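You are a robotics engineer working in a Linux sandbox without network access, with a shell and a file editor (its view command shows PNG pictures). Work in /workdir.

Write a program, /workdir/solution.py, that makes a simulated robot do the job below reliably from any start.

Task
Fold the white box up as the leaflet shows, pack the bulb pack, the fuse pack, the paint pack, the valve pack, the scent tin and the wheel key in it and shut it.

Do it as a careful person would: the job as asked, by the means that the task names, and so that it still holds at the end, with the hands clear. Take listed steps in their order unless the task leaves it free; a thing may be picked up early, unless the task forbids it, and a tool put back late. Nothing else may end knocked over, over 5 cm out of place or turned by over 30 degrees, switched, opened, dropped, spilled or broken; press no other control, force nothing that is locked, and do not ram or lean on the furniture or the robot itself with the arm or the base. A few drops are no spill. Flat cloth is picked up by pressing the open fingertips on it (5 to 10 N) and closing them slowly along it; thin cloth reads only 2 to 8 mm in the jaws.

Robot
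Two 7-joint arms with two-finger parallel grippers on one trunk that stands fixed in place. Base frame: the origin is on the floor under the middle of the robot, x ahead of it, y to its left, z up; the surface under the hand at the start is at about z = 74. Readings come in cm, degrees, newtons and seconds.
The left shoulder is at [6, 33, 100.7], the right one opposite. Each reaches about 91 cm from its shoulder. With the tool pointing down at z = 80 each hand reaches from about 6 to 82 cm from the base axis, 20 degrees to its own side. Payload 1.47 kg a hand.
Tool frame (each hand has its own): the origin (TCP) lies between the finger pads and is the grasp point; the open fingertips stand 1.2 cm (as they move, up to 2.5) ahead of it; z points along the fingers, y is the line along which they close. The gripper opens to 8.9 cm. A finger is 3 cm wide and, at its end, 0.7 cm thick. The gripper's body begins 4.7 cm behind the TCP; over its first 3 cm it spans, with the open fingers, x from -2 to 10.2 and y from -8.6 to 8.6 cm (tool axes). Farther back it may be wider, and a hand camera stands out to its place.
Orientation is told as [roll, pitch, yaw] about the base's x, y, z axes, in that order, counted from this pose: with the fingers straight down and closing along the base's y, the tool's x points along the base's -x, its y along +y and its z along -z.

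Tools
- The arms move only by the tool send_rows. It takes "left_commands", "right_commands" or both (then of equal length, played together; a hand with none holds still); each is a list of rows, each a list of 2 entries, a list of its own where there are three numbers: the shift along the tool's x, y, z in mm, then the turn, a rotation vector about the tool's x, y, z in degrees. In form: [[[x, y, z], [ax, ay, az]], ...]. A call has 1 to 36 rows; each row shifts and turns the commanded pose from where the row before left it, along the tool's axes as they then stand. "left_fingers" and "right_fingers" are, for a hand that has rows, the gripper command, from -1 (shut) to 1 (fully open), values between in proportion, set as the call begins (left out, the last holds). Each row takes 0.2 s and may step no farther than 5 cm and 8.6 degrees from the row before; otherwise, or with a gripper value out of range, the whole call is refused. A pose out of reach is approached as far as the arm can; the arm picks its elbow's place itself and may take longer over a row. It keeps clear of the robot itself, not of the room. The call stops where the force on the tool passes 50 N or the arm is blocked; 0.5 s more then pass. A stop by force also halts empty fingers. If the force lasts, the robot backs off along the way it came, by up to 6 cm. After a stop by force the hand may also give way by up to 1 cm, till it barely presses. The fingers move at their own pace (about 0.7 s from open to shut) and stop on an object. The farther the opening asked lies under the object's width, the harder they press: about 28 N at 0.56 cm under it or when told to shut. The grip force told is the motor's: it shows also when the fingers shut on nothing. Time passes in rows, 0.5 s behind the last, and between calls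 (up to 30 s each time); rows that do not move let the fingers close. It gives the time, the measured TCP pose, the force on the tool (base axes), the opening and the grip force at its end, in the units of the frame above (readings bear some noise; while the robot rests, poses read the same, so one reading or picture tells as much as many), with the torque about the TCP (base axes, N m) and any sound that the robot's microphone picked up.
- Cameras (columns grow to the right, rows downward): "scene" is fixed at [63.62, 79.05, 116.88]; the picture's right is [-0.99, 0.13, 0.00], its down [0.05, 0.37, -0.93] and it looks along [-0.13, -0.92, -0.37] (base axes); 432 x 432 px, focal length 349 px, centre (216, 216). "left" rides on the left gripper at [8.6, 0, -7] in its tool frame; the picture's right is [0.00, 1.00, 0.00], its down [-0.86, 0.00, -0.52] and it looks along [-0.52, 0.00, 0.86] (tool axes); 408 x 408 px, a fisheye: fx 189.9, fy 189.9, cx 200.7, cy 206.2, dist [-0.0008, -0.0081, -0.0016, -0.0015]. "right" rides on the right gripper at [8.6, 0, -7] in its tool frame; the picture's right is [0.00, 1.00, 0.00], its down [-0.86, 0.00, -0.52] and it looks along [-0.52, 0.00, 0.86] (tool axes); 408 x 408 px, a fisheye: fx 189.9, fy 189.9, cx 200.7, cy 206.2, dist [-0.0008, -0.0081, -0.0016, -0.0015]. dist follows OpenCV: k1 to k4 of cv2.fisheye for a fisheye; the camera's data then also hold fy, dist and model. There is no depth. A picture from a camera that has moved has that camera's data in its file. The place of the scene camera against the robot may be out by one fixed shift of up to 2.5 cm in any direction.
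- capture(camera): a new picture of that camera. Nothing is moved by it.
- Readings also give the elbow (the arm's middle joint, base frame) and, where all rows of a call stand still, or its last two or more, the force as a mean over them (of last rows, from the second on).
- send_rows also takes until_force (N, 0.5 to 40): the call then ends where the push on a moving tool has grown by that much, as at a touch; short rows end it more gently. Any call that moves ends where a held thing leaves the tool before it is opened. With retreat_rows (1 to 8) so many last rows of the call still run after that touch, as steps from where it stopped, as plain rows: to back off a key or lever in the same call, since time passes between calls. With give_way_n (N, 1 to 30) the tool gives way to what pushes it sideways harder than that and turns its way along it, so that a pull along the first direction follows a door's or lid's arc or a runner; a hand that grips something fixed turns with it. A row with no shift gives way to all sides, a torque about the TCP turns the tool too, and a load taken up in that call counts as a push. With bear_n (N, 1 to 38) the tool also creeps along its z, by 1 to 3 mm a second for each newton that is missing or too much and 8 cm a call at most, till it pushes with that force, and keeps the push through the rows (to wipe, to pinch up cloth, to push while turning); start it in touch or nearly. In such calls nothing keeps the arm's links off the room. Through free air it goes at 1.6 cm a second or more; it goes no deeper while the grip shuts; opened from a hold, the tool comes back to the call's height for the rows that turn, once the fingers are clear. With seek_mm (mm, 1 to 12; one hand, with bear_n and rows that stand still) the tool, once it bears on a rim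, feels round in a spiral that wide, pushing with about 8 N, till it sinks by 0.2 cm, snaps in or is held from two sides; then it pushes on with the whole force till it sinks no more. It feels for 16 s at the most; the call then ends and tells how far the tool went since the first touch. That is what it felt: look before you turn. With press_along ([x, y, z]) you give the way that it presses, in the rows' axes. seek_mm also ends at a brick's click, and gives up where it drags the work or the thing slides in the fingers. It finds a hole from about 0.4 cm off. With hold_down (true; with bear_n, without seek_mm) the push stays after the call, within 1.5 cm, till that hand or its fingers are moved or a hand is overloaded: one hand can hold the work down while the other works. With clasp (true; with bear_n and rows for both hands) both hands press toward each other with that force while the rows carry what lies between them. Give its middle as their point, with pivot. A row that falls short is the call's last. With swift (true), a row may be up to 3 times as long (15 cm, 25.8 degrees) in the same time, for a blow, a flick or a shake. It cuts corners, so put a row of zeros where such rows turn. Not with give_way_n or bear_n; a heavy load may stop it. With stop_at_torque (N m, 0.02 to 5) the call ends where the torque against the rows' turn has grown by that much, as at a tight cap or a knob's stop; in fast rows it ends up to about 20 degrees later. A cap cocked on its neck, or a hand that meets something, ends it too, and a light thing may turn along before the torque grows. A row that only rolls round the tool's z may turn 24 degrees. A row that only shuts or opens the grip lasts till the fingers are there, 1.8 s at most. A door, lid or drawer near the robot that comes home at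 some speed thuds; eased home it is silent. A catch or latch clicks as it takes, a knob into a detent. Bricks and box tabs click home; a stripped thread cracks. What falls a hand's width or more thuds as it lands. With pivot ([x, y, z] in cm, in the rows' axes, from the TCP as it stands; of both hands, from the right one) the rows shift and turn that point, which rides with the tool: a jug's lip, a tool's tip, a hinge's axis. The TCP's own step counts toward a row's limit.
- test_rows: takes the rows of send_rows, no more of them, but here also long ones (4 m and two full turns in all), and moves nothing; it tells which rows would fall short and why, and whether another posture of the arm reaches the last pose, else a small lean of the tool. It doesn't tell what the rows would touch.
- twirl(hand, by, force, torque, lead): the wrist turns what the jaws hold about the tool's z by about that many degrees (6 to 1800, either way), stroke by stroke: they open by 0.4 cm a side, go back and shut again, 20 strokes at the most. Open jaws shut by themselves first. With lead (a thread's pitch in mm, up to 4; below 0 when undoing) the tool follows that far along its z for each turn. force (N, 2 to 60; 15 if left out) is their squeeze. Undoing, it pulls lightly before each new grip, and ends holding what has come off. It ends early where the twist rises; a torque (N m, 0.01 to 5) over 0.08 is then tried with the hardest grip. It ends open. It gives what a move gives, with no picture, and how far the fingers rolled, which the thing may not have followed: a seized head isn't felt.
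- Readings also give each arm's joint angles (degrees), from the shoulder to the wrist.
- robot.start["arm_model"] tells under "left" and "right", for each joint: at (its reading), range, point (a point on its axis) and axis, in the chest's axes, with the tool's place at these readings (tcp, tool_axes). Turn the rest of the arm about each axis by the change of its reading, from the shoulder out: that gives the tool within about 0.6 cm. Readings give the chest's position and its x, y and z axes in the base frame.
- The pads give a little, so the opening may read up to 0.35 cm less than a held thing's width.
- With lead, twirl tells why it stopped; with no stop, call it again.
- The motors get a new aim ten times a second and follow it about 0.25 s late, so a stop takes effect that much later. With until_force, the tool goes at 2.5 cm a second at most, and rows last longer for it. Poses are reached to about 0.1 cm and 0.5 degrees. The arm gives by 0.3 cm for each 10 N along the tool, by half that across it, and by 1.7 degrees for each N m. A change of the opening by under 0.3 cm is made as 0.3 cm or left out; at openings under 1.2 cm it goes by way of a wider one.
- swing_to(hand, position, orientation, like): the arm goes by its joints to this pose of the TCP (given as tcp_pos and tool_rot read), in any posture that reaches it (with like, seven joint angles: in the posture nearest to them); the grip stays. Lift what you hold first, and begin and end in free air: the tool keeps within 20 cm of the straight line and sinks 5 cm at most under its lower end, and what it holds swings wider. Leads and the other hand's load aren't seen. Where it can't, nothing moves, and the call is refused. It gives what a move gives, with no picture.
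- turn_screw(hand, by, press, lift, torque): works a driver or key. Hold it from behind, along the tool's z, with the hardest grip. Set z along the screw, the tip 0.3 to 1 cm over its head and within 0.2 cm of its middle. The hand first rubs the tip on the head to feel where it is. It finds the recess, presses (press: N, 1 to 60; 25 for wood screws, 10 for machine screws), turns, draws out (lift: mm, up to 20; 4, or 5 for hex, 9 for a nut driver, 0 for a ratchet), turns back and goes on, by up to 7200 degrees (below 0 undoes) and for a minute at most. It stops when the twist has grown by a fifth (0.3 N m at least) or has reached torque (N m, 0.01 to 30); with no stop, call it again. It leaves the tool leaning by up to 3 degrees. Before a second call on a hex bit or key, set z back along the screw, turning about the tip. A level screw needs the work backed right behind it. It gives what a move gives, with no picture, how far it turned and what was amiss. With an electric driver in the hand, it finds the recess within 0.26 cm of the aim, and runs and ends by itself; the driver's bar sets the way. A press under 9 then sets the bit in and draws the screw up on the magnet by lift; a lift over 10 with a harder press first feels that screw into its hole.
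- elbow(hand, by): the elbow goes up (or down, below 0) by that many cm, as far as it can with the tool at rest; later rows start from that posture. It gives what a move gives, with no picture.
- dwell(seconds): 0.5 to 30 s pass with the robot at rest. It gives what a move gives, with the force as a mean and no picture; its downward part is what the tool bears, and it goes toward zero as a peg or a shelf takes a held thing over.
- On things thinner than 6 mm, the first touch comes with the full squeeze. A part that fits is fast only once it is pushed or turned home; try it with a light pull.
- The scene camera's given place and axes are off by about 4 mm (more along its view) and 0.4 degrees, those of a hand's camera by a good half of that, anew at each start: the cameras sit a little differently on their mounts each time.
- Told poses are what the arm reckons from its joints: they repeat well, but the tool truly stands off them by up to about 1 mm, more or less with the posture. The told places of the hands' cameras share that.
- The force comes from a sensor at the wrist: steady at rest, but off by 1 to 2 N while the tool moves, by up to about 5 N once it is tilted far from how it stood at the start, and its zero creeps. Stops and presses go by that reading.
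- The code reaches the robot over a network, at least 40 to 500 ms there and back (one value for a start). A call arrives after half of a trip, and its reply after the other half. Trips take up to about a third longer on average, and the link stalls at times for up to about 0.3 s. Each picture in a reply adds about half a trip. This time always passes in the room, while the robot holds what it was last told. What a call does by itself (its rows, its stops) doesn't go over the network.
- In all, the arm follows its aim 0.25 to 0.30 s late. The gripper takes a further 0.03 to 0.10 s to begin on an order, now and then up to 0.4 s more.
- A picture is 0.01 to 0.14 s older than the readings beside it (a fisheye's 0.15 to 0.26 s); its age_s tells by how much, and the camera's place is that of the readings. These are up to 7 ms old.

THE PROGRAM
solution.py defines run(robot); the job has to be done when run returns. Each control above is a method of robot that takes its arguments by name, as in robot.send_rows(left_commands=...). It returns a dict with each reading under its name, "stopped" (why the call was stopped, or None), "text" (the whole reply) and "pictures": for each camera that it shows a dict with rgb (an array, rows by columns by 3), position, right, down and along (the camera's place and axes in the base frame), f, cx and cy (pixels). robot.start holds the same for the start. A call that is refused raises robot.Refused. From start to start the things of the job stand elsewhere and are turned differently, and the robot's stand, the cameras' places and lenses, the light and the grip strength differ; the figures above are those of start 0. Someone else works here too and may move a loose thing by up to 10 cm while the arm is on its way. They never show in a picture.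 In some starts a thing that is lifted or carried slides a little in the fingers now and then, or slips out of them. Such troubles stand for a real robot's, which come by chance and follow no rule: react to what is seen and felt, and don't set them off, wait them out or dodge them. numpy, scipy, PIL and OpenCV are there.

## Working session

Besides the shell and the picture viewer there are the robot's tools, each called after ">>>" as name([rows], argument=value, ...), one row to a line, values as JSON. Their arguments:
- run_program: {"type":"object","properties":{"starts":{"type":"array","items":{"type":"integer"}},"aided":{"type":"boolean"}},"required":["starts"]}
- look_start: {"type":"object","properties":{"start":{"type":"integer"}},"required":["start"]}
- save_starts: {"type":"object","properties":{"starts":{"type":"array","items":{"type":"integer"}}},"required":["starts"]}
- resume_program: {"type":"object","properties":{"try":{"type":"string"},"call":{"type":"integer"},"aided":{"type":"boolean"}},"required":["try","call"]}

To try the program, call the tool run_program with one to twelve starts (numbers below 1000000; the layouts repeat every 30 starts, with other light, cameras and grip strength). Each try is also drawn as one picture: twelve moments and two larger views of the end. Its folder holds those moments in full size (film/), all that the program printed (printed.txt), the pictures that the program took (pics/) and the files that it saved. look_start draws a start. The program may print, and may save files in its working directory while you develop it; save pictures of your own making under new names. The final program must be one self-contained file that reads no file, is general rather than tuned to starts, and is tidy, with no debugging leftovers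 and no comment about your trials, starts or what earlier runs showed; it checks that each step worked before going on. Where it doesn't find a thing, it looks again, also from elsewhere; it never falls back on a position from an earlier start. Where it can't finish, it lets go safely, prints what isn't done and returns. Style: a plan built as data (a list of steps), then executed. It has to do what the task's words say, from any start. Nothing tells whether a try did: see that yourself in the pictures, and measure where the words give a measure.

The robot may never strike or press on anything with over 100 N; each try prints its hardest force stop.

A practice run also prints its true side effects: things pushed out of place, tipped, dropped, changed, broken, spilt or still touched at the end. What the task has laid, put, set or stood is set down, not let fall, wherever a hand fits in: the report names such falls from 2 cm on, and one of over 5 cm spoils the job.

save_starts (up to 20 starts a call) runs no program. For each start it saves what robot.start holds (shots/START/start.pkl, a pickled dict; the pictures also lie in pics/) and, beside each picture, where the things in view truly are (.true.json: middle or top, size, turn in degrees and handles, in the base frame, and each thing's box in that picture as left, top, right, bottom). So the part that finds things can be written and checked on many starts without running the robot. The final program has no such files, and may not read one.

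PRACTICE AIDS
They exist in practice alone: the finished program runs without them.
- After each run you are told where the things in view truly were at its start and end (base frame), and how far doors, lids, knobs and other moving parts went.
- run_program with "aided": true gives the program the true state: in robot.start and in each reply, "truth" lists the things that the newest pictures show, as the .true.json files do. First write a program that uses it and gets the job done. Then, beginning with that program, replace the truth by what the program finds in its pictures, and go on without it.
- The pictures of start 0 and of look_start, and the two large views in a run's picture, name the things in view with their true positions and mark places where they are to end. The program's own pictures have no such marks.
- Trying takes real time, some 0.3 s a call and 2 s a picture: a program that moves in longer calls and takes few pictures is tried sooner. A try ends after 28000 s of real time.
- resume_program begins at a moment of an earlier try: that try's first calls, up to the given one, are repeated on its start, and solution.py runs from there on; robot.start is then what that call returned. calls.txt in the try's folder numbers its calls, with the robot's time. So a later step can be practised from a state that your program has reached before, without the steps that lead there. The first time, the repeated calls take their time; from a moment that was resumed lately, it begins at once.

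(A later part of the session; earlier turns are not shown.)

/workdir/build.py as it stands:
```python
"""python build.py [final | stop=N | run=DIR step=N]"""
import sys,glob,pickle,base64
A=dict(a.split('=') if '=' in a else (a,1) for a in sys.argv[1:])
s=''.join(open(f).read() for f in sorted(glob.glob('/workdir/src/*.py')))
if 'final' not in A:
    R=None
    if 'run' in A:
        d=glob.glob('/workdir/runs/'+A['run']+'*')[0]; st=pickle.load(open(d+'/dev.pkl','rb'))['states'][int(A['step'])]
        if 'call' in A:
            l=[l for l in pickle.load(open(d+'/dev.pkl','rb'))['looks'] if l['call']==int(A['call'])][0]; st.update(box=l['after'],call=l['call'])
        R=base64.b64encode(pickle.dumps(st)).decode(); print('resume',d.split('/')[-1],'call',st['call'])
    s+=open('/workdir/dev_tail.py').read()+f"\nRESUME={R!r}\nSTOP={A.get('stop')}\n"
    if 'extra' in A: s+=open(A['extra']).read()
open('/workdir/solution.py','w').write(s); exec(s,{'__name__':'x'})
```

View /workdir/runs/068_start54/film.png

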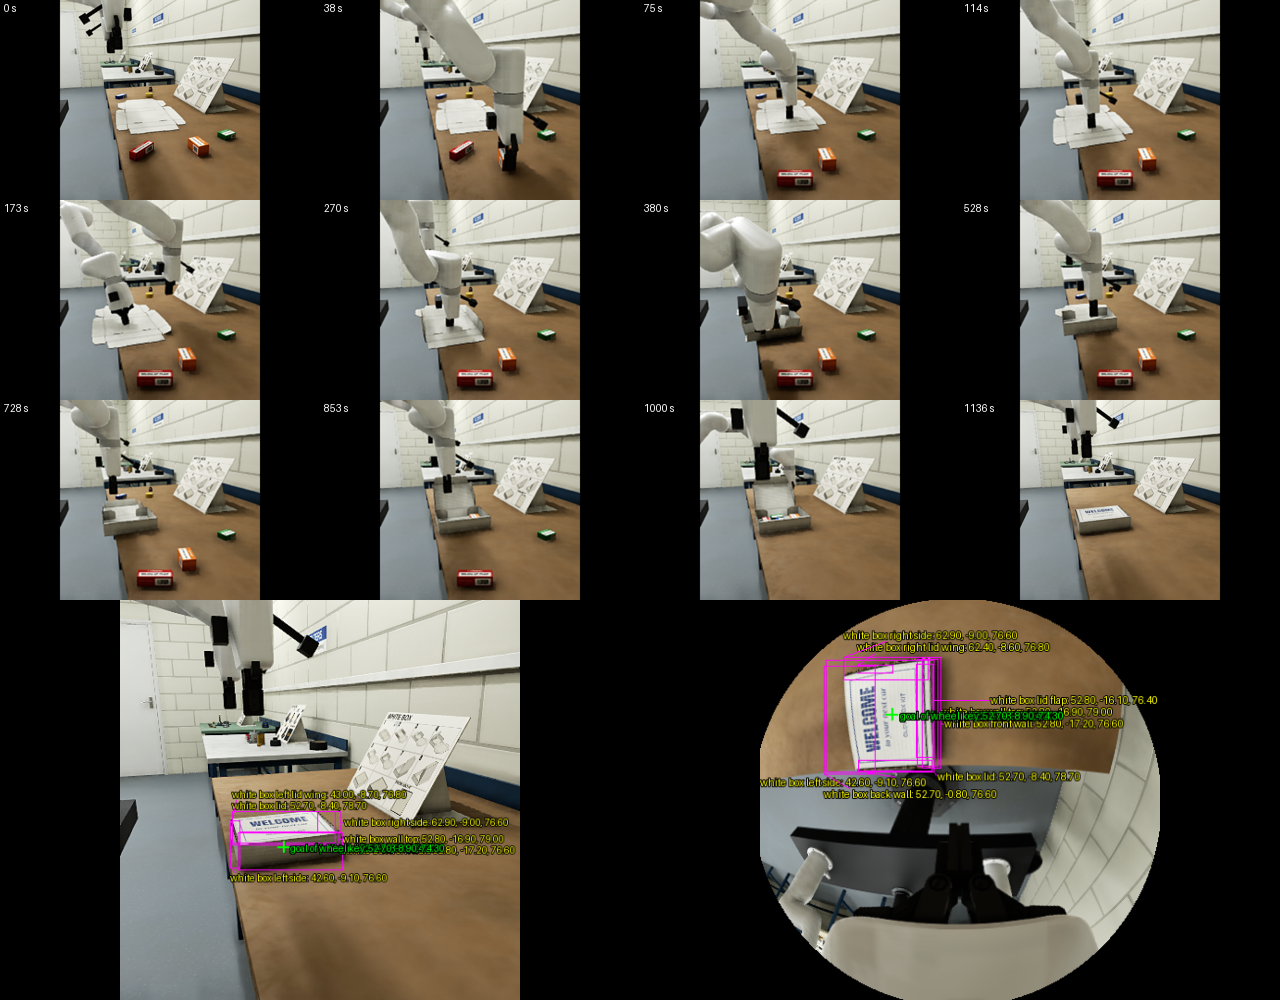

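```bash
cd /workdir; ls runs | head -20; ls runs/001*/pics | head -30; ls pics | head; cat e1.py | head -40
```

```text
003_start0
004_start28
005_start0
006_start7
007_start7
008_start7
009_start7
010_start7
011_start7
012_start12
013_start28
014_start28
015_start28
016_start28
017_start28
018_start28
019_start28
020_start28
021_start28
022_start28
def run(robot):
    g = Rig(robot)
    print([m for m in dir(robot) if not m.startswith('_')])
    r = g.go(left=P(66,5,104,0,-35,12), right=P(45,-35,104))
    print(r.keys()); print(r['text'])
    g.cap('left')
    print(g.capr.keys()); print(g.capr['text'])
    r = g.go(left=P(80,5,100,0,-25,12)); g.show('a'); g.cap('left')
    r = g.go(left=P(84,-6,98,0,-20,12)); g.show('a'); g.cap('left')
    r = g.go(left=P(86,14,98,0,-20,12)); g.show('a'); g.cap('left')
    r = g.go(left=P(78,4,88,0,-20,12), lf=1); g.show('a'); g.cap('left')
    r = g.go(left=P(60,0,104,0,20,0)); g.show('a'); g.cap('left')
    r = g.go(left=P(62,-12,92,0,20,-25)); g.show('a'); g.cap('left')
    r = g.go(left=P(68,8,92,0,20,-25)); g.show('a'); g.cap('left')
    r = g.go(left=P(60,40,80), lf=-1); g.show('a'); g.cap('left'); g.cap('scene')
    r = g.go(left=P(60,40,72), until_force=3, step=0.3); print(r['text'])
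    r = g.go(left=P(60,40,80), lf=1); g.show('a')
    r = g.go(left=P(60,40,72), until_force=3, step=0.3); g.show('open'); g.cap('scene')
    r = g.go(left=P(60,40,80), lf=0); g.show('a')
    r = g.go(left=P(60,40,72), until_force=3, step=0.3); g.show('half'); g.cap('scene')
    r = g.go(left=P(60,40,80), lf=-1); g.show('a')
    r = g.go(left=P(62,48,95,0,0,90)); g.show('a'); g.cap('scene')
    r = g.go(left=P(62,48,95,0,0,90), lf=1, still=4); g.show('a'); g.cap('scene')
    r = g.go(left=P(62,48,95,0,0,0)); g.show('a'); g.cap('scene')ls: cannot access 'runs/001*/pics': No such file or directory
```

```bash
cd /workdir; ls runs/003_start0 runs/003_start0/pics | head -40; ls -la tmp/*.png
```

```text
runs/003_start0:
calls.txt
film
film.png
pics
printed.txt
solution.py

runs/003_start0/pics:
000_left.json
000_left.png
000_right.json
000_right.png
000_scene.json
000_scene.png
002_left.json
002_left.png
004_left.json
004_left.png
007_left.json
007_left.png
009_left.json
009_left.png
011_left.json
011_left.png
014_left.json
014_left.png
016_left.json
016_left.png
018_left.json
018_left.png
021_left.json
021_left.png
022_scene.json
022_scene.png
027_scene.json
027_scene.png
030_scene.json
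030_scene.png
033_scene.json
-rw-r--r-- 1 agent agent 1256516 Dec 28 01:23 tmp/a.png
-rw-r--r-- 1 agent agent  544098 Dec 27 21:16 tmp/b.png
-rw-r--r-- 1 agent agent  678199 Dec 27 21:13 tmp/b014.png
-rw-r--r-- 1 agent agent  764884 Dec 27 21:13 tmp/b016.png
-rw-r--r-- 1 agent agent  719221 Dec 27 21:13 tmp/b018.png
-rw-r--r-- 1 agent agent  231144 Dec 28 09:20 tmp/m.png
-rw-r--r-- 1 agent agent 3111911 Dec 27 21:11 tmp/m0.png
-rw-r--r-- 1 agent agent 3293217 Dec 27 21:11 tmp/m1.png
-rw-r--r-- 1 agent agent  902250 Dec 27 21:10 tmp/s0_left.png
-rw-r--r-- 1 agent agent 1033265 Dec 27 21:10 tmp/s0_right.png
-rw-r--r-- 1 agent agent 1620687 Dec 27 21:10 tmp/s0_scene.png
```

```bash
cd /workdir; python - <<'EOF'
from PIL import Image
ims=[Image.open(f'runs/003_start0/pics/{n}_left.png').convert('RGB') for n in ('004','007','009','011')]
m=Image.new('RGB',(1632,1632))
for i,im in enumerate(ims): m.paste(im.resize((816,816),Image.LANCZOS),((i%2)*816,(i//2)*816))
m.save('tmp/leaf.png')
EOF
```

```text
(no output)
```

View /workdir/tmp/leaf.png

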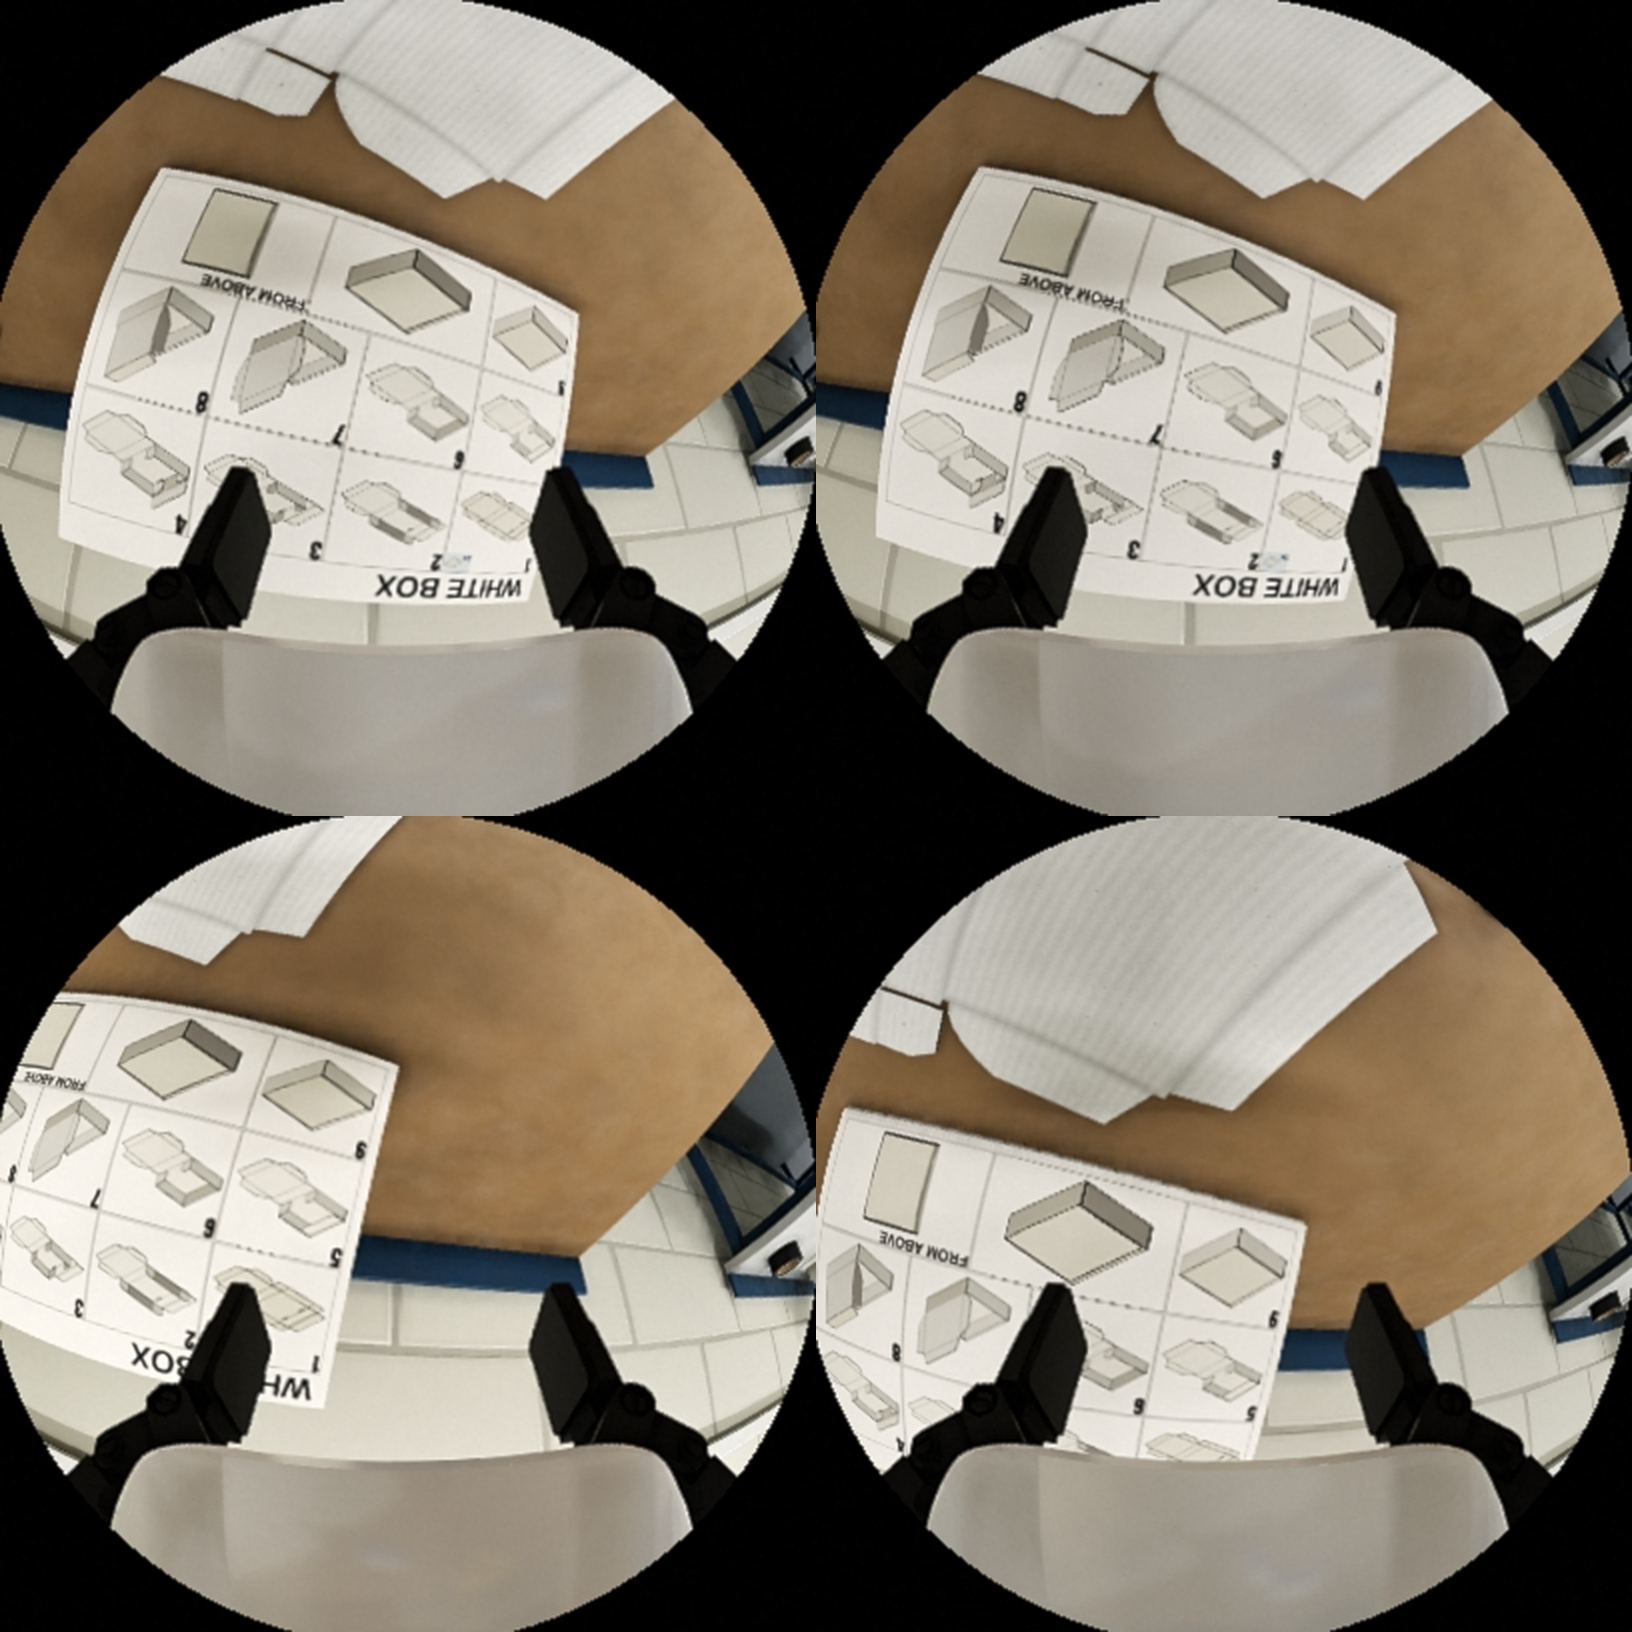

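```bash
cd /workdir; awk 'length>120 {print FILENAME": "FNR}' src/*.py; python build.py final; python -m pyflakes solution.py 2>&1 | head; python - <<'EOF'
import ast,re
s=open('/workdir/solution.py').read(); t=ast.parse(s)
names=set()
for n in ast.walk(t):
    if isinstance(n,(ast.FunctionDef,ast.ClassDef)): names.add(n.name)
    if isinstance(n,ast.Name) and isinstance(n.ctx,ast.Store): names.add(n.id)
    if isinstance(n,ast.alias): names.add(n.asname or n.name)
    if isinstance(n,ast.Attribute) and isinstance(n.ctx,ast.Store): names.add(n.attr)
for n in sorted(names):
    if len(re.findall(r'\b'+re.escape(n)+r'\b',s))<2: print('once',n)
for f in ast.walk(t):
    if isinstance(f,ast.FunctionDef):
        st={n.id for n in ast.walk(f) if isinstance(n,ast.Name) and isinstance(n.ctx,ast.Store)}|{a.arg for a in f.args.args}
        ld={n.id for n in ast.walk(f) if isinstance(n,ast.Name) and isinstance(n.ctx,ast.Load)}
        u=st-ld-{'_','attempt','self'}
        if u: print(f.name,u)
EOF
cat src/c_vision.py; cp -r src tmp/src_bak6; python build.py
```

```text
python3.13: No module named pyflakes
test {'bright'}
note_bare {'count'}

# ---------------------------------------------------------------- pictures

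WOOD = vec(144, 112, 75)
GLARE = 0.3                                    # pixels by which white card looks larger than it is
CELL = 0.5                                     # the map of the table top
MAP_X, MAP_Y = np.arange(20, 110, CELL), np.arange(-80, 80, CELL)
MAP = np.stack([*np.meshgrid(MAP_X, MAP_Y, indexing='ij'), np.full((len(MAP_X), len(MAP_Y)), TABLE)], -1)


def cells(points):
    """Map column and row of points, as OpenCV draws them."""
    return np.stack([points[..., 1] - MAP_Y[0], points[..., 0] - MAP_X[0]], -1) / CELL


def pick(image, uv, order=1):
    return map_coordinates(image, [uv[..., 1], uv[..., 0]], order=order, mode='constant')


class Shot:
    """A picture from a hand's camera, with what is needed to measure in it."""

    def __init__(self, hand, picture, gap, mount):
        self.hand = hand
        self.told = vec(*picture['position']), np.array([picture[k] for k in ('right', 'down', 'along')], float)
        self.focal = vec(picture['f'], picture.get('fy', picture['f']))
        self.middle = vec(picture['cx'], picture['cy']) - 0.5
        self.lens = np.r_[np.asarray(picture.get('dist', np.zeros(4)), float)[::-1], 1.0]
        self.remount(mount)
        self.rgb = cv2.GaussianBlur(np.asarray(picture['rgb'], np.float32), (0, 0), 0.6)
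        red, green, blue = np.moveaxis(self.rgb, -1, 0)
        self.light = np.log(green + 20)
        self.warmth = (red - blue) / (red + blue + 20)
        rows, columns = np.indices(red.shape)
        off = (np.stack([columns, rows], -1) - self.middle) / self.focal * 190
        fingers = np.abs(np.abs(off[..., 0]) - 8.4 * gap) < 22 + 1.5 * gap + np.clip(off[..., 1] - 50, 0, 50) * 1.7
        hand_itself = (off[..., 1] > 100) | (fingers & (off[..., 1] > 12))
        self.usable = ((np.hypot(off[..., 0], off[..., 1]) < 196) & ~hand_itself).astype(np.float32)
        warm = (self.usable > 0) & (self.warmth > 0.17) & (self.warmth < 0.45) & (red > 1.1 * green)
        tone = np.log(self.rgb + 8)
        tone -= np.median(tone[warm], 0) if warm.sum() > 3000 else np.log(WOOD + 8)
        self.bright = tone[..., 1]             # brightness, redness and blueness beside the wood's
        self.red, self.blue = tone[..., 0] - self.bright, tone[..., 2] - self.bright
        self.wood = (np.abs(self.blue + 0.02) < 0.2) & (np.abs(self.red + 0.55 * self.blue) < 0.12)

    def remount(self, mount):
        """Correct the told place of the camera by a shift and a turn in its own axes."""
        self.eye, self.axes = self.told[0] + mount[:3] @ self.told[1], spin(mount[3:]) @ self.told[1]

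    def project(self, points):
        q = (points - self.eye) @ self.axes.T
        r = np.hypot(q[..., 0], q[..., 1]) + 1e-9
        angle = np.minimum(np.arctan2(r, q[..., 2]), 1.4)
        return self.middle + self.focal * q[..., :2] * (angle * np.polyval(self.lens, angle ** 2) / r)[..., None]

    def on_plane(self, uv, z):
        flat = (np.asarray(uv, float) - self.middle) / self.focal
        angle = radius = np.minimum(np.linalg.norm(flat, axis=-1, keepdims=True), 1.2)
        for _ in range(4):
            angle = radius / np.polyval(self.lens, angle ** 2)
        ray = np.concatenate([unit(flat) * np.sin(angle), np.cos(angle)], -1) @ self.axes
        return self.eye + ray * (z - self.eye[2]) / np.minimum(ray[..., 2:], -1e-3)

    def from_above(self):
        """Maps of the table's plane: where it shows bare wood, and where something white."""
        uv = self.project(MAP)
        seen = pick(self.usable, uv, 0) > 0
        wood, blue, bright = (pick(np.float32(image), uv) for image in (self.wood, self.blue, self.bright))
        return seen & (wood > 0.5), seen & (blue > 0.22) & (blue < 0.55) & (bright > 0.1)

    def edge_strength(self, uv, normal, offsets, faint=0.15):
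        """How much each place along the normals looks like an edge of card, from 0 to 1; a faint step gives half."""
        places = uv[:, None] + normal[:, None] * offsets[:, None]
        step = normal[:, None] * 0.9
        light, warmth = (pick(image, places + step) - pick(image, places - step)
                         for image in (self.light, self.warmth))
        raw = np.maximum(0.6 * np.abs(light) + 1.5 * np.where((warmth > 0) | (light > 0), warmth, 0), 0)
        return raw / (raw + faint)


# ---------------------------------------------------------------- finding the box

def outline_in(shot, box):
    """The outline points that a picture shows: their numbers, which face is seen, pixels and normals."""
    rots, shifts = box.frames()
    rot = rots[OWNER]
    point, along, outward = (np.einsum('nij,nj->ni', rot, v) for v in (POINT, ALONG, OUTWARD))
    point += shifts[OWNER]
    face = np.sign(np.sum((shot.eye - point) * rot[:, :, 2], 1))
    point += HALF * face[:, None] * rot[:, :, 2]
    uv = shot.project(point)
    folded = vec(*(box.folds[n] for n in NAMES))[CREASE] > 40
    shown = (pick(shot.usable, uv, 0) > 0) & ((CREASE < 0) | (folded & (face < 0)))
    for i, panel in enumerate(PANELS.values()):
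        start, eye = (point - shifts[i]) @ rots[i], (shot.eye - shifts[i]) @ rots[i]
        share = (HALF - start[:, 2]) / (eye[2] - start[:, 2] + 1e-9)
        crossing = (start + share[:, None] * (eye - start))[:, :2]
        corners = cv2.convexHull(np.float32(panel.outline))[:, 0]
        sides = np.roll(corners, -1, 0) - corners
        inside = np.all((crossing[:, None] - corners) * unit(sides[:, ::-1] * (-1, 1)) @ vec(1, 1) > -0.1, 1)
        shown &= ~(inside & (share > 0.005) & (share < 1) & (OWNER != i))
    run = shot.project(point + 0.2 * along) - uv
    shown &= np.linalg.norm(run, axis=1) > 0.3
    normal = unit(run[:, ::-1] * (1, -1))
    normal *= np.where(np.sum(normal * (shot.project(point + 0.2 * outward) - uv), 1) < 0, -1, 1)[:, None]
    return np.flatnonzero(shown), face[shown], uv[shown], normal[shown]


def edge_matches(shot, box, reach):
    """For each outline point in view, the likeliest edge within reach (pixels) and its strength."""
    index, face, uv, normal = outline_in(shot, box)
    offsets = np.linspace(-reach, reach, int(8 * reach) + 1)
    strength = shot.edge_strength(uv, normal, offsets)
    best = np.argmax(strength * (1 - 0.25 * (offsets / reach) ** 2), 1)
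    return index, face, uv + normal * (offsets[best, None] - GLARE), normal, strength[np.arange(len(best)), best]


def agreement(shots, box, reach=1.5):
    """The share of the outline in view that has an edge under it."""
    strength = np.concatenate([edge_matches(shot, box, reach)[4] for shot in shots])
    return float(np.sum(strength > 0.45) / (len(strength) + 10))


def fit_box(shots, box, free=(), mounts=None, reaches=(6, 3, 2)):
    """Lay the outline on the pictures' edges. Named folds and the cameras' mounts may be fitted too."""
    hands = sorted(mounts or ())
    slack = np.r_[[10, 10, 30], np.full(len(free), 8.0), np.tile([0.2] * 3 + [0.25] * 3, len(hands))]

    def trial(change):
        for shot in shots if hands else ():
            shot.remount(mounts[shot.hand] + change[3 + len(free):].reshape(-1, 6)[hands.index(shot.hand)])
        return box.moved(*change[:3], {n: box.folds[n] + d for n, d in zip(free, change[3:])})

    def misfit(change, matches):
        rots, shifts = trial(change).frames()
        parts = []
        for shot, (index, face, target, normal, strength) in zip(shots, matches):
            point = np.einsum('nij,nj->ni', rots[OWNER[index]], POINT[index] + np.outer(face, Z) * HALF)
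            error = np.sum((shot.project(point + shifts[OWNER[index]]) - target) * normal, 1)
            parts.append(np.sign(error) * np.sqrt(np.log1p(error ** 2)) * np.clip(3 * strength - 1, 0, 1))
        return np.concatenate(parts + [change / slack])

    change = np.zeros(len(slack))
    for reach in reaches:
        matches = [edge_matches(shot, trial(change), reach) for shot in shots]
        change = least_squares(misfit, change, args=(matches,), x_scale=slack, max_nfev=15).x
    box = trial(change)
    for hand, delta in zip(hands, change[3 + len(free):].reshape(-1, 6)):
        mounts[hand] = mounts[hand] + delta
    return box


def read_folds(shots, box, names, steepest=STEEPEST):
    """The box with one fold, or two in a row, set to the angles that fit the pictures best."""
    def score(angles, blur):
        trial, total = box.moved(folds=dict(zip(names, angles))), 0.0
        for shot in shots:
            index, _, uv, normal = outline_in(shot, trial)
            strength = shot.edge_strength(uv, normal, np.arange(-blur, blur + 0.1, 0.6), 0.07).max(1)
            total += np.sum(strength[CREASE[index] != NAMES.index(names[0])] - 0.45)
        return total

    step, blur = (2.0, 0.6) if len(names) == 1 else (6.0, 1.8)
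    best = max(product(*(np.arange(0, steepest, step) for _ in names)), key=lambda t: score(t, blur))
    best = max(product(*(t + np.arange(-4, 5) for t in best)), key=lambda t: score(t, 0.6))
    return box.moved(folds=dict(zip(names, best)))


def search_box(shot, box, turns, edge):
    """Find the box anywhere on the table by its white shape, trying it turned by each of the angles."""
    bare, white = shot.from_above()
    pad = 70
    evidence = np.pad((np.float32(white) - np.float32(bare)) * (MAP[..., 0] > edge), pad)
    found = []
    for angle in turns:
        trial, shape = box.moved(dturn=angle), np.zeros((2 * pad + 1, 2 * pad + 1), np.uint8)
        for corners in trial.corners():
            rise = np.minimum((corners[:, 2:] - TABLE) / (shot.eye[2] - TABLE), 0.6)
            shadow = shot.eye + (corners - shot.eye) / (1 - rise)
            cv2.fillPoly(shape, [np.int32(np.round(cells(shadow) - cells(box.centre) + pad))], 1)
        template = 2 * np.float32(shape) - cv2.dilate(shape, np.ones((11, 11), np.uint8))
        _, best, _, (column, row) = cv2.minMaxLoc(cv2.matchTemplate(evidence, template, cv2.TM_CCORR))
        found.append((best, angle, MAP[row, column] - box.centre))
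    _, angle, shift = max(found, key=lambda f: f[0])
    return box.moved(shift[0], shift[1], angle)


def table_edge(shots):
    """The x of the table's near edge, from pictures taken above the table; None if they don't show it."""
    xs, starts = np.arange(20, 60, 0.1), []
    for shot in shots:
        uv = shot.project(np.stack(np.broadcast_arrays(xs, shot.eye[1] + np.arange(-24, 25)[:, None], TABLE), -1))
        seen, wood = (np.uint8(pick(np.float32(image), uv) > 0.5) for image in (shot.usable, shot.wood))
        wood = cv2.morphologyEx(wood & seen, cv2.MORPH_OPEN, np.ones((1, 21), np.uint8))
        starts += [xs[i] for row, i in enumerate(np.argmax(wood, 1)) if i > 10 and seen[row, i - 10]]
    agreeing = [x for x in starts if sum(abs(x - other) < 0.3 for other in starts) >= 10]
    return float(np.median([x for x in agreeing if x < min(agreeing) + 1])) if agreeing else None
```

>>> run_program(starts=[55,56,57,58,59,83,60,61,62,63,64,65], aided=true)

```text
start 55: the program ran to its end; ended at 1107 s after 545 calls; force stops 0; side effects: none; picture: runs/072_start55/film.png
truly, at the start (base frame, cm): white box middle [47.1, -13.7, 74.1], turned -12.0 degrees; bulb pack middle [64.1, -32.3, 75.7], turned -18.0 degrees; white box inside top [47.2, -13.5, 74.3], turned -12.0 degrees; fuse pack middle [54.4, -49.5, 75.0], turned 3.0 degrees; paint pack middle [47.4, -41.1, 75.3], turned -8.0 degrees; valve pack middle [51.1, 29.0, 75.1], turned 118.0 degrees; scent tin middle [64.8, 34.2, 75.3], turned 32.0 degrees; wheel key middle [39.1, 28.7, 75.8], turned -97.0 degrees; white box left lid wing middle [40.3, 9.3, 74.1], turned to 0.0 degrees (shut 90.0, open 0.0); white box lid middle [51.5, 6.5, 74.1], turned to 0.0 degrees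 (shut 90.0, open 0.0); white box lid flap middle [53.6, 15.9, 74.1], turned to 0.0 degrees (shut 90.0, open 0.0); white box left back ear middle [37.1, -0.7, 74.1], turned to 0.0 degrees (shut 90.0, open 0.0); white box back wall middle [49.4, -3.3, 74.1], turned to -0.0 degrees (shut 90.0, open 0.0); white box front wall middle [44.9, -24.0, 74.1], turned to -0.0 degrees (shut 90.0, open 0.0); white box wall top middle [44.3, -26.7, 74.1], turned to -0.0 degrees (shut 90.0, open 0.0); white box inner wall middle [43.7, -29.3, 74.1], turned to -0.0 degrees (shut 90.0, open 0.0)
truly, at the end (base frame, cm): white box middle [43.0, -9.1, 74.1], turned 0.0 degrees; white box inside top [43.0, -9.0, 74.3], turned 0.0 degrees; white box wall top middle [42.9, -17.0, 79.0], turned to 88.6 degrees (shut 90.0, open 0.0); white box front wall middle [42.9, -17.3, 76.6], turned to 89.4 degrees (shut 90.0, open 0.0); white box inner wall middle [42.9, -16.6, 76.6], turned to 90.6 degrees (shut 90.0, open 0.0); white box lid flap middle [42.9, -16.2, 76.4], turned to 84.9 degrees (shut 90.0, open 0.0); white box lid middle [43.0, -8.4, 78.7], turned to 94.7 degrees (shut 90.0, open 0.0); white box right lid wing middle [52.6, -8.7, 76.8], turned to 92.6 degrees (shut 90.0, open 0.0); white box right side middle [53.2, -9.2, 76.6], turned to 89.6 degrees (shut 90.0, open 0.0); white box left lid wing middle [33.3, -8.6, 76.8], turned to 89.5 degrees (shut 90.0, open 0.0); white box left side middle [32.8, -9.1, 76.6], turned to 89.6 degrees (shut 90.0, open 0.0); white box back wall middle [43.1, -0.9, 76.6], turned to 87.5 degrees (shut 90.0, open 0.0)
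truly, parts that move: white box left lid wing turns from 90 (shut) to 0 (open) degrees: 0 at the start, 0 to 150 on the way, 89.5 at the end; white box lid turns from 90 (shut) to 0 (open) degrees: 0 at the start, -1.7 to 94.7 on the way, 94.7 at the end; white box lid flap turns from 90 (shut) to 0 (open) degrees: 0 at the start, 0 to 104.7 on the way, 84.9 at the end; white box left back ear turns from 90 (shut) to 0 (open) degrees: 0 at the start, -7.9 to 141.1 on the way, 89.5 at the end; white box back wall turns from 90 (shut) to 0 (open) degrees: -0 at the start, -0 to 90.5 on the way, 87.5 at the end; white box front wall turns from 90 (shut) to 0 (open) degrees: -0 at the start, -0 to 90.6 on the way, 89.4 at the end; white box wall top turns from 90 (shut) to 0 (open) degrees: -0 at the start, -0 to 97.8 on the way, 88.6 at the end; white box inner wall turns from 90 (shut) to 0 (open) degrees: -0 at the start, -0 to 108.7 on the way, 90.6 at the end
ALL DONE t=1107 troubles 1

start 56: the program ran to its end; ended at 1307 s after 549 calls; force stops 0; side effects: none; picture: runs/072_start56/film.png
truly, at the start (base frame, cm): white box middle [60.1, -18.6, 74.1], turned 25.0 degrees; bulb pack middle [51.2, -60.3, 75.7], turned -130.0 degrees; white box inside top [60.1, -18.5, 74.3], turned 25.0 degrees; fuse pack middle [58.5, -51.6, 75.0], turned -142.0 degrees; paint pack middle [50.6, -42.6, 75.3], turned 167.0 degrees; valve pack middle [75.1, 12.4, 75.1], turned -63.0 degrees; scent tin middle [49.9, 30.3, 75.3], turned 77.0 degrees; wheel key middle [47.4, 21.3, 75.8], turned -169.0 degrees; white box lid flap middle [47.6, 8.9, 74.1], turned to 0.0 degrees (shut 90.0, open 0.0); white box lid middle [51.6, 0.1, 74.1], turned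 to -0.0 degrees (shut 90.0, open 0.0); white box left lid wing middle [40.9, -4.4, 74.1], turned to 0.0 degrees (shut 90.0, open 0.0); white box right lid wing middle [62.0, 5.2, 74.1], turned to 0.0 degrees (shut 90.0, open 0.0); white box back wall middle [55.8, -9.0, 74.1], turned to -0.0 degrees (shut 90.0, open 0.0); white box left back ear middle [44.4, -14.3, 74.1], turned to 0.0 degrees (shut 90.0, open 0.0); white box left side middle [48.7, -23.8, 74.1], turned to 0.0 degrees (shut 90.0, open 0.0); white box right back ear middle [67.2, -3.9, 74.1], turned to 0.0 degrees (shut 90.0, open 0.0)
truly, at the end (base frame, cm): white box inside top [52.8, -8.9, 74.3], turned 0.0 degrees; white box wall top middle [52.8, -16.9, 79.0], turned to 89.4 degrees (shut 90.0, open 0.0); white box front wall middle [52.8, -17.2, 76.6], turned to 89.4 degrees (shut 90.0, open 0.0); white box inner wall middle [52.8, -16.5, 76.6], turned to 89.8 degrees (shut 90.0, open 0.0); white box lid flap middle [52.8, -16.0, 76.3], turned to 84.9 degrees (shut 90.0, open 0.0); white box lid middle [52.8, -8.3, 78.6], turned to 94.8 degrees (shut 90.0, open 0.0); white box left side middle [42.7, -9.0, 76.6], turned to 89.6 degrees (shut 90.0, open 0.0); white box right lid wing middle [62.5, -8.6, 76.8], turned to 90.2 degrees (shut 90.0, open 0.0); white box right side middle [63.0, -9.0, 76.6], turned to 89.6 degrees (shut 90.0, open 0.0); white box back wall middle [52.8, -0.8, 76.6], turned to 87.6 degrees (shut 90.0, open 0.0)
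truly, parts that move: white box lid flap turns from 90 (shut) to 0 (open) degrees: 0 at the start, 0 to 106.6 on the way, 84.9 at the end; white box lid turns from 90 (shut) to 0 (open) degrees: -0 at the start, -1.5 to 94.8 on the way, 94.8 at the end; white box left lid wing turns from 90 (shut) to 0 (open) degrees: 0 at the start, 0 to 149.9 on the way, 89.5 at the end; white box right lid wing turns from 90 (shut) to 0 (open) degrees: 0 at the start, 0 to 151 on the way, 90.2 at the end; white box back wall turns from 90 (shut) to 0 (open) degrees: -0 at the start, -1.2 to 90.5 on the way, 87.6 at the end; white box left back ear turns from 90 (shut) to 0 (open) degrees: 0 at the start, -7.7 to 141.1 on the way, 89.4 at the end; white box left side turns from 90 (shut) to 0 (open) degrees: 0 at the start, 0 to 138.2 on the way, 89.6 at the end; white box right back ear turns from 90 (shut) to 0 (open) degrees: 0 at the start, -10.5 to 140.7 on the way, 89.4 at the end
ALL DONE t=1307 troubles 1

start 57: the program ran to its end; ended at 1205 s after 557 calls; force stops 0; side effects: none; picture: runs/072_start57/film.png
truly, at the start (base frame, cm): white box middle [62.8, -10.6, 74.1], turned -6.0 degrees; bulb pack middle [64.7, -43.3, 75.7], turned 31.0 degrees; white box inside top [62.8, -10.4, 74.3], turned -6.0 degrees; fuse pack middle [50.8, -33.8, 75.0], turned 93.0 degrees; paint pack middle [52.5, -43.7, 75.3], turned -121.0 degrees; valve pack middle [56.5, 37.6, 75.1], turned -151.0 degrees; scent tin middle [55.8, 27.1, 75.3], turned -105.0 degrees; wheel key middle [47.4, 19.8, 75.8], turned -37.0 degrees; white box left front ear middle [49.3, -20.0, 74.1], turned to -0.0 degrees (shut 90.0, open 0.0); white box left side middle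 [50.3, -9.3, 74.1], turned to 0.0 degrees (shut 90.0, open 0.0); white box left lid wing middle [53.4, 11.4, 74.1], turned to 0.0 degrees (shut 90.0, open 0.0); white box left back ear middle [51.4, 1.1, 74.1], turned to 0.0 degrees (shut 90.0, open 0.0); white box wall top middle [61.5, -23.8, 74.1], turned to -0.0 degrees (shut 90.0, open 0.0); white box inner wall middle [61.2, -26.5, 74.1], turned to 0.0 degrees (shut 90.0, open 0.0); white box front wall middle [61.8, -21.1, 74.1], turned to -0.0 degrees (shut 90.0, open 0.0); white box lid middle [64.9, 9.9, 74.1], turned to 0.0 degrees (shut 90.0, open 0.0)
truly, at the end (base frame, cm): white box inside top [52.9, -8.7, 74.3], turned 0.0 degrees; white box wall top middle [52.9, -16.7, 79.0], turned to 89.2 degrees (shut 90.0, open 0.0); white box front wall middle [52.9, -17.1, 76.6], turned to 89.4 degrees (shut 90.0, open 0.0); white box inner wall middle [52.9, -16.4, 76.6], turned to 90.0 degrees (shut 90.0, open 0.0); white box lid flap middle [52.9, -15.9, 76.4], turned to 85.0 degrees (shut 90.0, open 0.0); white box lid middle [52.9, -8.2, 78.6], turned to 94.7 degrees (shut 90.0, open 0.0); white box left lid wing middle [43.2, -8.5, 76.8], turned to 89.5 degrees (shut 90.0, open 0.0); white box left side middle [42.7, -8.9, 76.6], turned to 89.6 degrees (shut 90.0, open 0.0); white box right lid wing middle [62.5, -8.4, 76.8], turned to 93.1 degrees (shut 90.0, open 0.0); white box right side middle [63.1, -8.8, 76.6], turned to 89.6 degrees (shut 90.0, open 0.0); white box back wall middle [52.9, -0.6, 76.6], turned to 87.5 degrees (shut 90.0, open 0.0)
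truly, parts that move: white box left front ear turns from 90 (shut) to 0 (open) degrees: -0 at the start, -7.1 to 140 on the way, 89.6 at the end; white box left side turns from 90 (shut) to 0 (open) degrees: 0 at the start, 0 to 137.9 on the way, 89.6 at the end; white box left lid wing turns from 90 (shut) to 0 (open) degrees: 0 at the start, 0 to 150.1 on the way, 89.5 at the end; white box left back ear turns from 90 (shut) to 0 (open) degrees: 0 at the start, -7 to 143 on the way, 89.7 at the end; white box wall top turns from 90 (shut) to 0 (open) degrees: -0 at the start, -0 to 97.9 on the way, 89.2 at the end; white box inner wall turns from 90 (shut) to 0 (open) degrees: 0 at the start, 0 to 109.2 on the way, 90 at the end; white box front wall turns from 90 (shut) to 0 (open) degrees: -0 at the start, -0 to 90.6 on the way, 89.4 at the end; white box lid turns from 90 (shut) to 0 (open) degrees: 0 at the start, -1.5 to 94.7 on the way, 94.7 at the end
ALL DONE t=1205 troubles 1

start 58: the program ran to its end; ended at 1302 s after 700 calls; force stops 0; side effects: none; picture: runs/072_start58/film.png
truly, at the start (base frame, cm): white box middle [57.4, -12.4, 74.1], turned 5.0 degrees; bulb pack middle [68.1, -48.5, 75.7], turned -125.0 degrees; white box inside top [57.4, -12.2, 74.3], turned 5.0 degrees; fuse pack middle [79.0, -26.8, 75.0], turned -150.0 degrees; paint pack middle [61.0, -44.0, 75.3], turned 77.0 degrees; valve pack middle [66.8, 36.3, 75.1], turned 30.0 degrees; scent tin middle [54.1, 28.3, 75.3], turned -149.0 degrees; wheel key middle [69.3, 25.7, 75.8], turned 4.0 degrees; white box left front ear middle [45.8, -24.2, 74.1], turned to -0.0 degrees (shut 90.0, open 0.0); white box front wall middle [58.3, -22.9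, 74.1], turned to -0.0 degrees (shut 90.0, open 0.0); white box wall top middle [58.5, -25.7, 74.1], turned to -0.0 degrees (shut 90.0, open 0.0); white box left side middle [44.9, -13.5, 74.1], turned to 0.0 degrees (shut 90.0, open 0.0); white box inner wall middle [58.8, -28.3, 74.1], turned to -0.0 degrees (shut 90.0, open 0.0); white box left back ear middle [43.9, -3.0, 74.1], turned to 0.0 degrees (shut 90.0, open 0.0); white box left lid wing middle [44.0, 7.4, 74.1], turned to 0.0 degrees (shut 90.0, open 0.0); white box right front ear middle [70.8, -22.0, 74.1], turned to -0.0 degrees (shut 90.0, open 0.0)
truly, at the end (base frame, cm): white box inside top [52.9, -8.8, 74.3], turned 0.0 degrees; white box wall top middle [52.9, -16.8, 79.0], turned to 88.8 degrees (shut 90.0, open 0.0); white box front wall middle [52.9, -17.1, 76.6], turned to 89.4 degrees (shut 90.0, open 0.0); white box inner wall middle [52.9, -16.4, 76.6], turned to 90.4 degrees (shut 90.0, open 0.0); white box lid flap middle [52.9, -16.0, 76.4], turned to 84.9 degrees (shut 90.0, open 0.0); white box lid middle [52.9, -8.3, 78.6], turned to 94.7 degrees (shut 90.0, open 0.0); white box left side middle [42.7, -8.9, 76.6], turned to 89.6 degrees (shut 90.0, open 0.0); white box right lid wing middle [62.5, -8.5, 76.8], turned to 93.2 degrees (shut 90.0, open 0.0); white box right side middle [63.1, -9.0, 76.6], turned to 89.6 degrees (shut 90.0, open 0.0); white box back wall middle [52.9, -0.7, 76.6], turned to 87.5 degrees (shut 90.0, open 0.0)
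truly, parts that move: white box left front ear turns from 90 (shut) to 0 (open) degrees: -0 at the start, -0.4 to 137.5 on the way, 89.6 at the end; white box front wall turns from 90 (shut) to 0 (open) degrees: -0 at the start, -0 to 92.6 on the way, 89.4 at the end; white box wall top turns from 90 (shut) to 0 (open) degrees: -0 at the start, -0 to 98.9 on the way, 88.8 at the end; white box left side turns from 90 (shut) to 0 (open) degrees: 0 at the start, 0 to 134.4 on the way, 89.6 at the end; white box inner wall turns from 90 (shut) to 0 (open) degrees: -0 at the start, -0 to 109.3 on the way, 90.4 at the end; white box left back ear turns from 90 (shut) to 0 (open) degrees: 0 at the start, -0.4 to 143.6 on the way, 90.7 at the end; white box left lid wing turns from 90 (shut) to 0 (open) degrees: 0 at the start, 0 to 149.9 on the way, 89.5 at the end; white box right front ear turns from 90 (shut) to 0 (open) degrees: -0 at the start, -10.8 to 138.6 on the way, 89.6 at the end
ALL DONE t=1302 troubles 3

start 59: the program ran to its end; ended at 1207 s after 549 calls; force stops 0; side effects: none; picture: runs/072_start59/film.png
truly, at the start (base frame, cm): white box middle [55.7, -15.6, 74.1], turned 24.0 degrees; bulb pack middle [68.6, -38.5, 75.7], turned 17.0 degrees; white box inside top [55.6, -15.4, 74.3], turned 24.0 degrees; fuse pack middle [50.8, -40.0, 75.0], turned -20.0 degrees; paint pack middle [45.7, -48.7, 75.3], turned -14.0 degrees; valve pack middle [61.7, 19.8, 75.1], turned 75.0 degrees; scent tin middle [50.0, 41.4, 75.3], turned 117.0 degrees; wheel key middle [43.7, 25.4, 75.8], turned 161.0 degrees; white box inner wall middle [62.2, -30.2, 74.1], turned to -0.0 degrees (shut 90.0, open 0.0); white box wall top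 middle [61.1, -27.7, 74.1], turned to -0.0 degrees (shut 90.0, open 0.0); white box left front ear middle [48.6, -30.5, 74.1], turned to -0.0 degrees (shut 90.0, open 0.0); white box front wall middle [60.0, -25.2, 74.1], turned to -0.0 degrees (shut 90.0, open 0.0); white box lid flap middle [43.3, 12.0, 74.1], turned to 0.0 degrees (shut 90.0, open 0.0); white box lid middle [47.2, 3.2, 74.1], turned to -0.0 degrees (shut 90.0, open 0.0); white box left side middle [44.2, -20.7, 74.1], turned to 0.0 degrees (shut 90.0, open 0.0); white box right lid wing middle [57.6, 8.2, 74.1], turned to 0.0 degrees (shut 90.0, open 0.0)
truly, at the end (base frame, cm): white box inside top [48.0, -8.8, 74.3], turned 0.0 degrees; white box wall top middle [47.9, -16.8, 79.0], turned to 90.1 degrees (shut 90.0, open 0.0); white box front wall middle [47.9, -17.2, 76.6], turned to 89.4 degrees (shut 90.0, open 0.0); white box inner wall middle [47.9, -16.5, 76.6], turned to 89.1 degrees (shut 90.0, open 0.0); white box lid flap middle [47.9, -16.0, 76.4], turned to 84.9 degrees (shut 90.0, open 0.0); white box lid middle [48.0, -8.3, 78.6], turned to 94.8 degrees (shut 90.0, open 0.0); white box left side middle [37.8, -8.9, 76.6], turned to 89.6 degrees (shut 90.0, open 0.0); white box right lid wing middle [57.6, -8.6, 76.8], turned to 92.8 degrees (shut 90.0, open 0.0); white box right side middle [58.1, -9.1, 76.6], turned to 89.6 degrees (shut 90.0, open 0.0); white box back wall middle [48.0, -0.7, 76.6], turned to 87.5 degrees (shut 90.0, open 0.0)
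truly, parts that move: white box inner wall turns from 90 (shut) to 0 (open) degrees: -0 at the start, -0 to 109.3 on the way, 89.1 at the end; white box wall top turns from 90 (shut) to 0 (open) degrees: -0 at the start, -0 to 98.5 on the way, 90.1 at the end; white box left front ear turns from 90 (shut) to 0 (open) degrees: -0 at the start, -8.1 to 138.3 on the way, 89.6 at the end; white box front wall turns from 90 (shut) to 0 (open) degrees: -0 at the start, -0 to 90.9 on the way, 89.4 at the end; white box lid flap turns from 90 (shut) to 0 (open) degrees: 0 at the start, 0 to 104 on the way, 84.9 at the end; white box lid turns from 90 (shut) to 0 (open) degrees: -0 at the start, -1.5 to 94.8 on the way, 94.8 at the end; white box left side turns from 90 (shut) to 0 (open) degrees: 0 at the start, 0 to 138.4 on the way, 89.6 at the end; white box right lid wing turns from 90 (shut) to 0 (open) degrees: 0 at the start, 0 to 156.5 on the way, 92.8 at the end
ALL DONE t=1207 troubles 0

start 83: the program ran to its end; ended at 1219 s after 524 calls; force stops 0; side effects: none; picture: runs/072_start83/film.png
truly, at the start (base frame, cm): white box middle [63.5, -19.6, 74.1], turned -2.0 degrees; bulb pack middle [59.4, -58.9, 75.7], turned 105.0 degrees; white box inside top [63.5, -19.4, 74.3], turned -2.0 degrees; fuse pack middle [48.7, -43.0, 75.0], turned -45.0 degrees; paint pack middle [45.9, -31.6, 75.3], turned -83.0 degrees; valve pack middle [53.3, 27.1, 75.1], turned -27.0 degrees; scent tin middle [65.2, 19.7, 75.3], turned 155.0 degrees; wheel key middle [72.5, 24.7, 75.8], turned -173.0 degrees; white box left side middle [50.9, -19.2, 74.1], turned to 0.0 degrees (shut 90.0, open 0.0); white box left front ear middle [50.6,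 -30.0, 74.1], turned to -0.0 degrees (shut 90.0, open 0.0); white box left back ear middle [51.2, -8.7, 74.1], turned to 0.0 degrees (shut 90.0, open 0.0); white box front wall middle [63.2, -30.2, 74.1], turned to -0.0 degrees (shut 90.0, open 0.0); white box wall top middle [63.1, -32.9, 74.1], turned to -0.0 degrees (shut 90.0, open 0.0); white box inner wall middle [63.0, -35.6, 74.1], turned to 0.0 degrees (shut 90.0, open 0.0); white box back wall middle [63.8, -9.0, 74.1], turned to -0.0 degrees (shut 90.0, open 0.0); white box left lid wing middle [52.5, 1.7, 74.1], turned to 0.0 degrees (shut 90.0, open 0.0)
truly, at the end (base frame, cm): white box inside top [52.9, -8.8, 74.3], turned 0.0 degrees; white box wall top middle [52.8, -16.9, 79.0], turned to 88.9 degrees (shut 90.0, open 0.0); white box front wall middle [52.8, -17.2, 76.6], turned to 89.4 degrees (shut 90.0, open 0.0); white box inner wall middle [52.8, -16.5, 76.6], turned to 90.2 degrees (shut 90.0, open 0.0); white box lid flap middle [52.8, -16.0, 76.4], turned to 85.1 degrees (shut 90.0, open 0.0); white box lid middle [52.9, -8.3, 78.7], turned to 94.6 degrees (shut 90.0, open 0.0); white box left side middle [42.7, -8.9, 76.6], turned to 89.6 degrees (shut 90.0, open 0.0); white box right lid wing middle [62.6, -8.6, 76.8], turned to 90.7 degrees (shut 90.0, open 0.0); white box right side middle [63.0, -9.1, 76.6], turned to 89.6 degrees (shut 90.0, open 0.0); white box back wall middle [53.0, -0.7, 76.6], turned to 87.5 degrees (shut 90.0, open 0.0)
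truly, parts that move: white box left side turns from 90 (shut) to 0 (open) degrees: 0 at the start, 0 to 138.5 on the way, 89.6 at the end; white box left front ear turns from 90 (shut) to 0 (open) degrees: -0 at the start, -8.4 to 139.5 on the way, 89.6 at the end; white box left back ear turns from 90 (shut) to 0 (open) degrees: 0 at the start, -8.4 to 143.4 on the way, 89.4 at the end; white box front wall turns from 90 (shut) to 0 (open) degrees: -0 at the start, -0 to 90.6 on the way, 89.4 at the end; white box wall top turns from 90 (shut) to 0 (open) degrees: -0 at the start, -0 to 98.2 on the way, 88.9 at the end; white box inner wall turns from 90 (shut) to 0 (open) degrees: 0 at the start, 0 to 109.3 on the way, 90.2 at the end; white box back wall turns from 90 (shut) to 0 (open) degrees: -0 at the start, -0 to 90.5 on the way, 87.5 at the end; white box left lid wing turns from 90 (shut) to 0 (open) degrees: 0 at the start, 0 to 149.6 on the way, 89.4 at the end
ALL DONE t=1219 troubles 0

start 60: the program ran to its end; ended at 1316 s after 617 calls; force stops 0; side effects: none; picture: runs/072_start60/film.png
truly, at the start (base frame, cm): white box middle [56.6, -8.9, 74.1], turned -25.0 degrees; bulb pack middle [50.1, -35.8, 75.7], turned 9.0 degrees; white box inside top [56.7, -8.7, 74.3], turned -25.0 degrees; fuse pack middle [73.3, -42.0, 75.0], turned -138.0 degrees; paint pack middle [58.9, -40.0, 75.3], turned 77.0 degrees; valve pack middle [46.9, 16.1, 75.1], turned -67.0 degrees; scent tin middle [44.0, 29.5, 75.3], turned 1.0 degrees; wheel key middle [58.3, 26.6, 75.8], turned 89.0 degrees; white box left back ear middle [49.6, 5.9, 74.1], turned to 0.0 degrees (shut 90.0, open 0.0); white box left lid wing middle [54.8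, 15.0, 74.1], turned to 0.0 degrees (shut 90.0, open 0.0); white box left side middle [45.2, -3.6, 74.1], turned to 0.0 degrees (shut 90.0, open 0.0); white box inner wall middle [49.9, -23.4, 74.1], turned to 0.0 degrees (shut 90.0, open 0.0); white box left front ear middle [40.7, -13.4, 74.1], turned to -0.0 degrees (shut 90.0, open 0.0); white box wall top middle [51.0, -21.0, 74.1], turned to -0.0 degrees (shut 90.0, open 0.0); white box front wall middle [52.2, -18.5, 74.1], turned to -0.0 degrees (shut 90.0, open 0.0); white box back wall middle [61.0, 0.7, 74.1], turned to -0.0 degrees (shut 90.0, open 0.0)
truly, at the end (base frame, cm): white box inside top [47.8, -8.9, 74.3], turned 0.0 degrees; white box wall top middle [47.8, -16.9, 79.0], turned to 89.5 degrees (shut 90.0, open 0.0); white box front wall middle [47.8, -17.2, 76.6], turned to 89.4 degrees (shut 90.0, open 0.0); white box inner wall middle [47.8, -16.5, 76.6], turned to 89.6 degrees (shut 90.0, open 0.0); white box lid flap middle [47.8, -16.1, 76.3], turned to 84.7 degrees (shut 90.0, open 0.0); white box lid middle [47.8, -8.3, 78.6], turned to 94.9 degrees (shut 90.0, open 0.0); white box left lid wing middle [38.1, -8.6, 76.8], turned to 89.5 degrees (shut 90.0, open 0.0); white box left side middle [37.6, -9.1, 76.6], turned to 89.6 degrees (shut 90.0, open 0.0); white box right lid wing middle [57.4, -8.6, 76.8], turned to 93.0 degrees (shut 90.0, open 0.0); white box right side middle [57.9, -9.0, 76.6], turned to 89.6 degrees (shut 90.0, open 0.0); white box back wall middle [47.8, -0.8, 76.6], turned to 87.5 degrees (shut 90.0, open 0.0)
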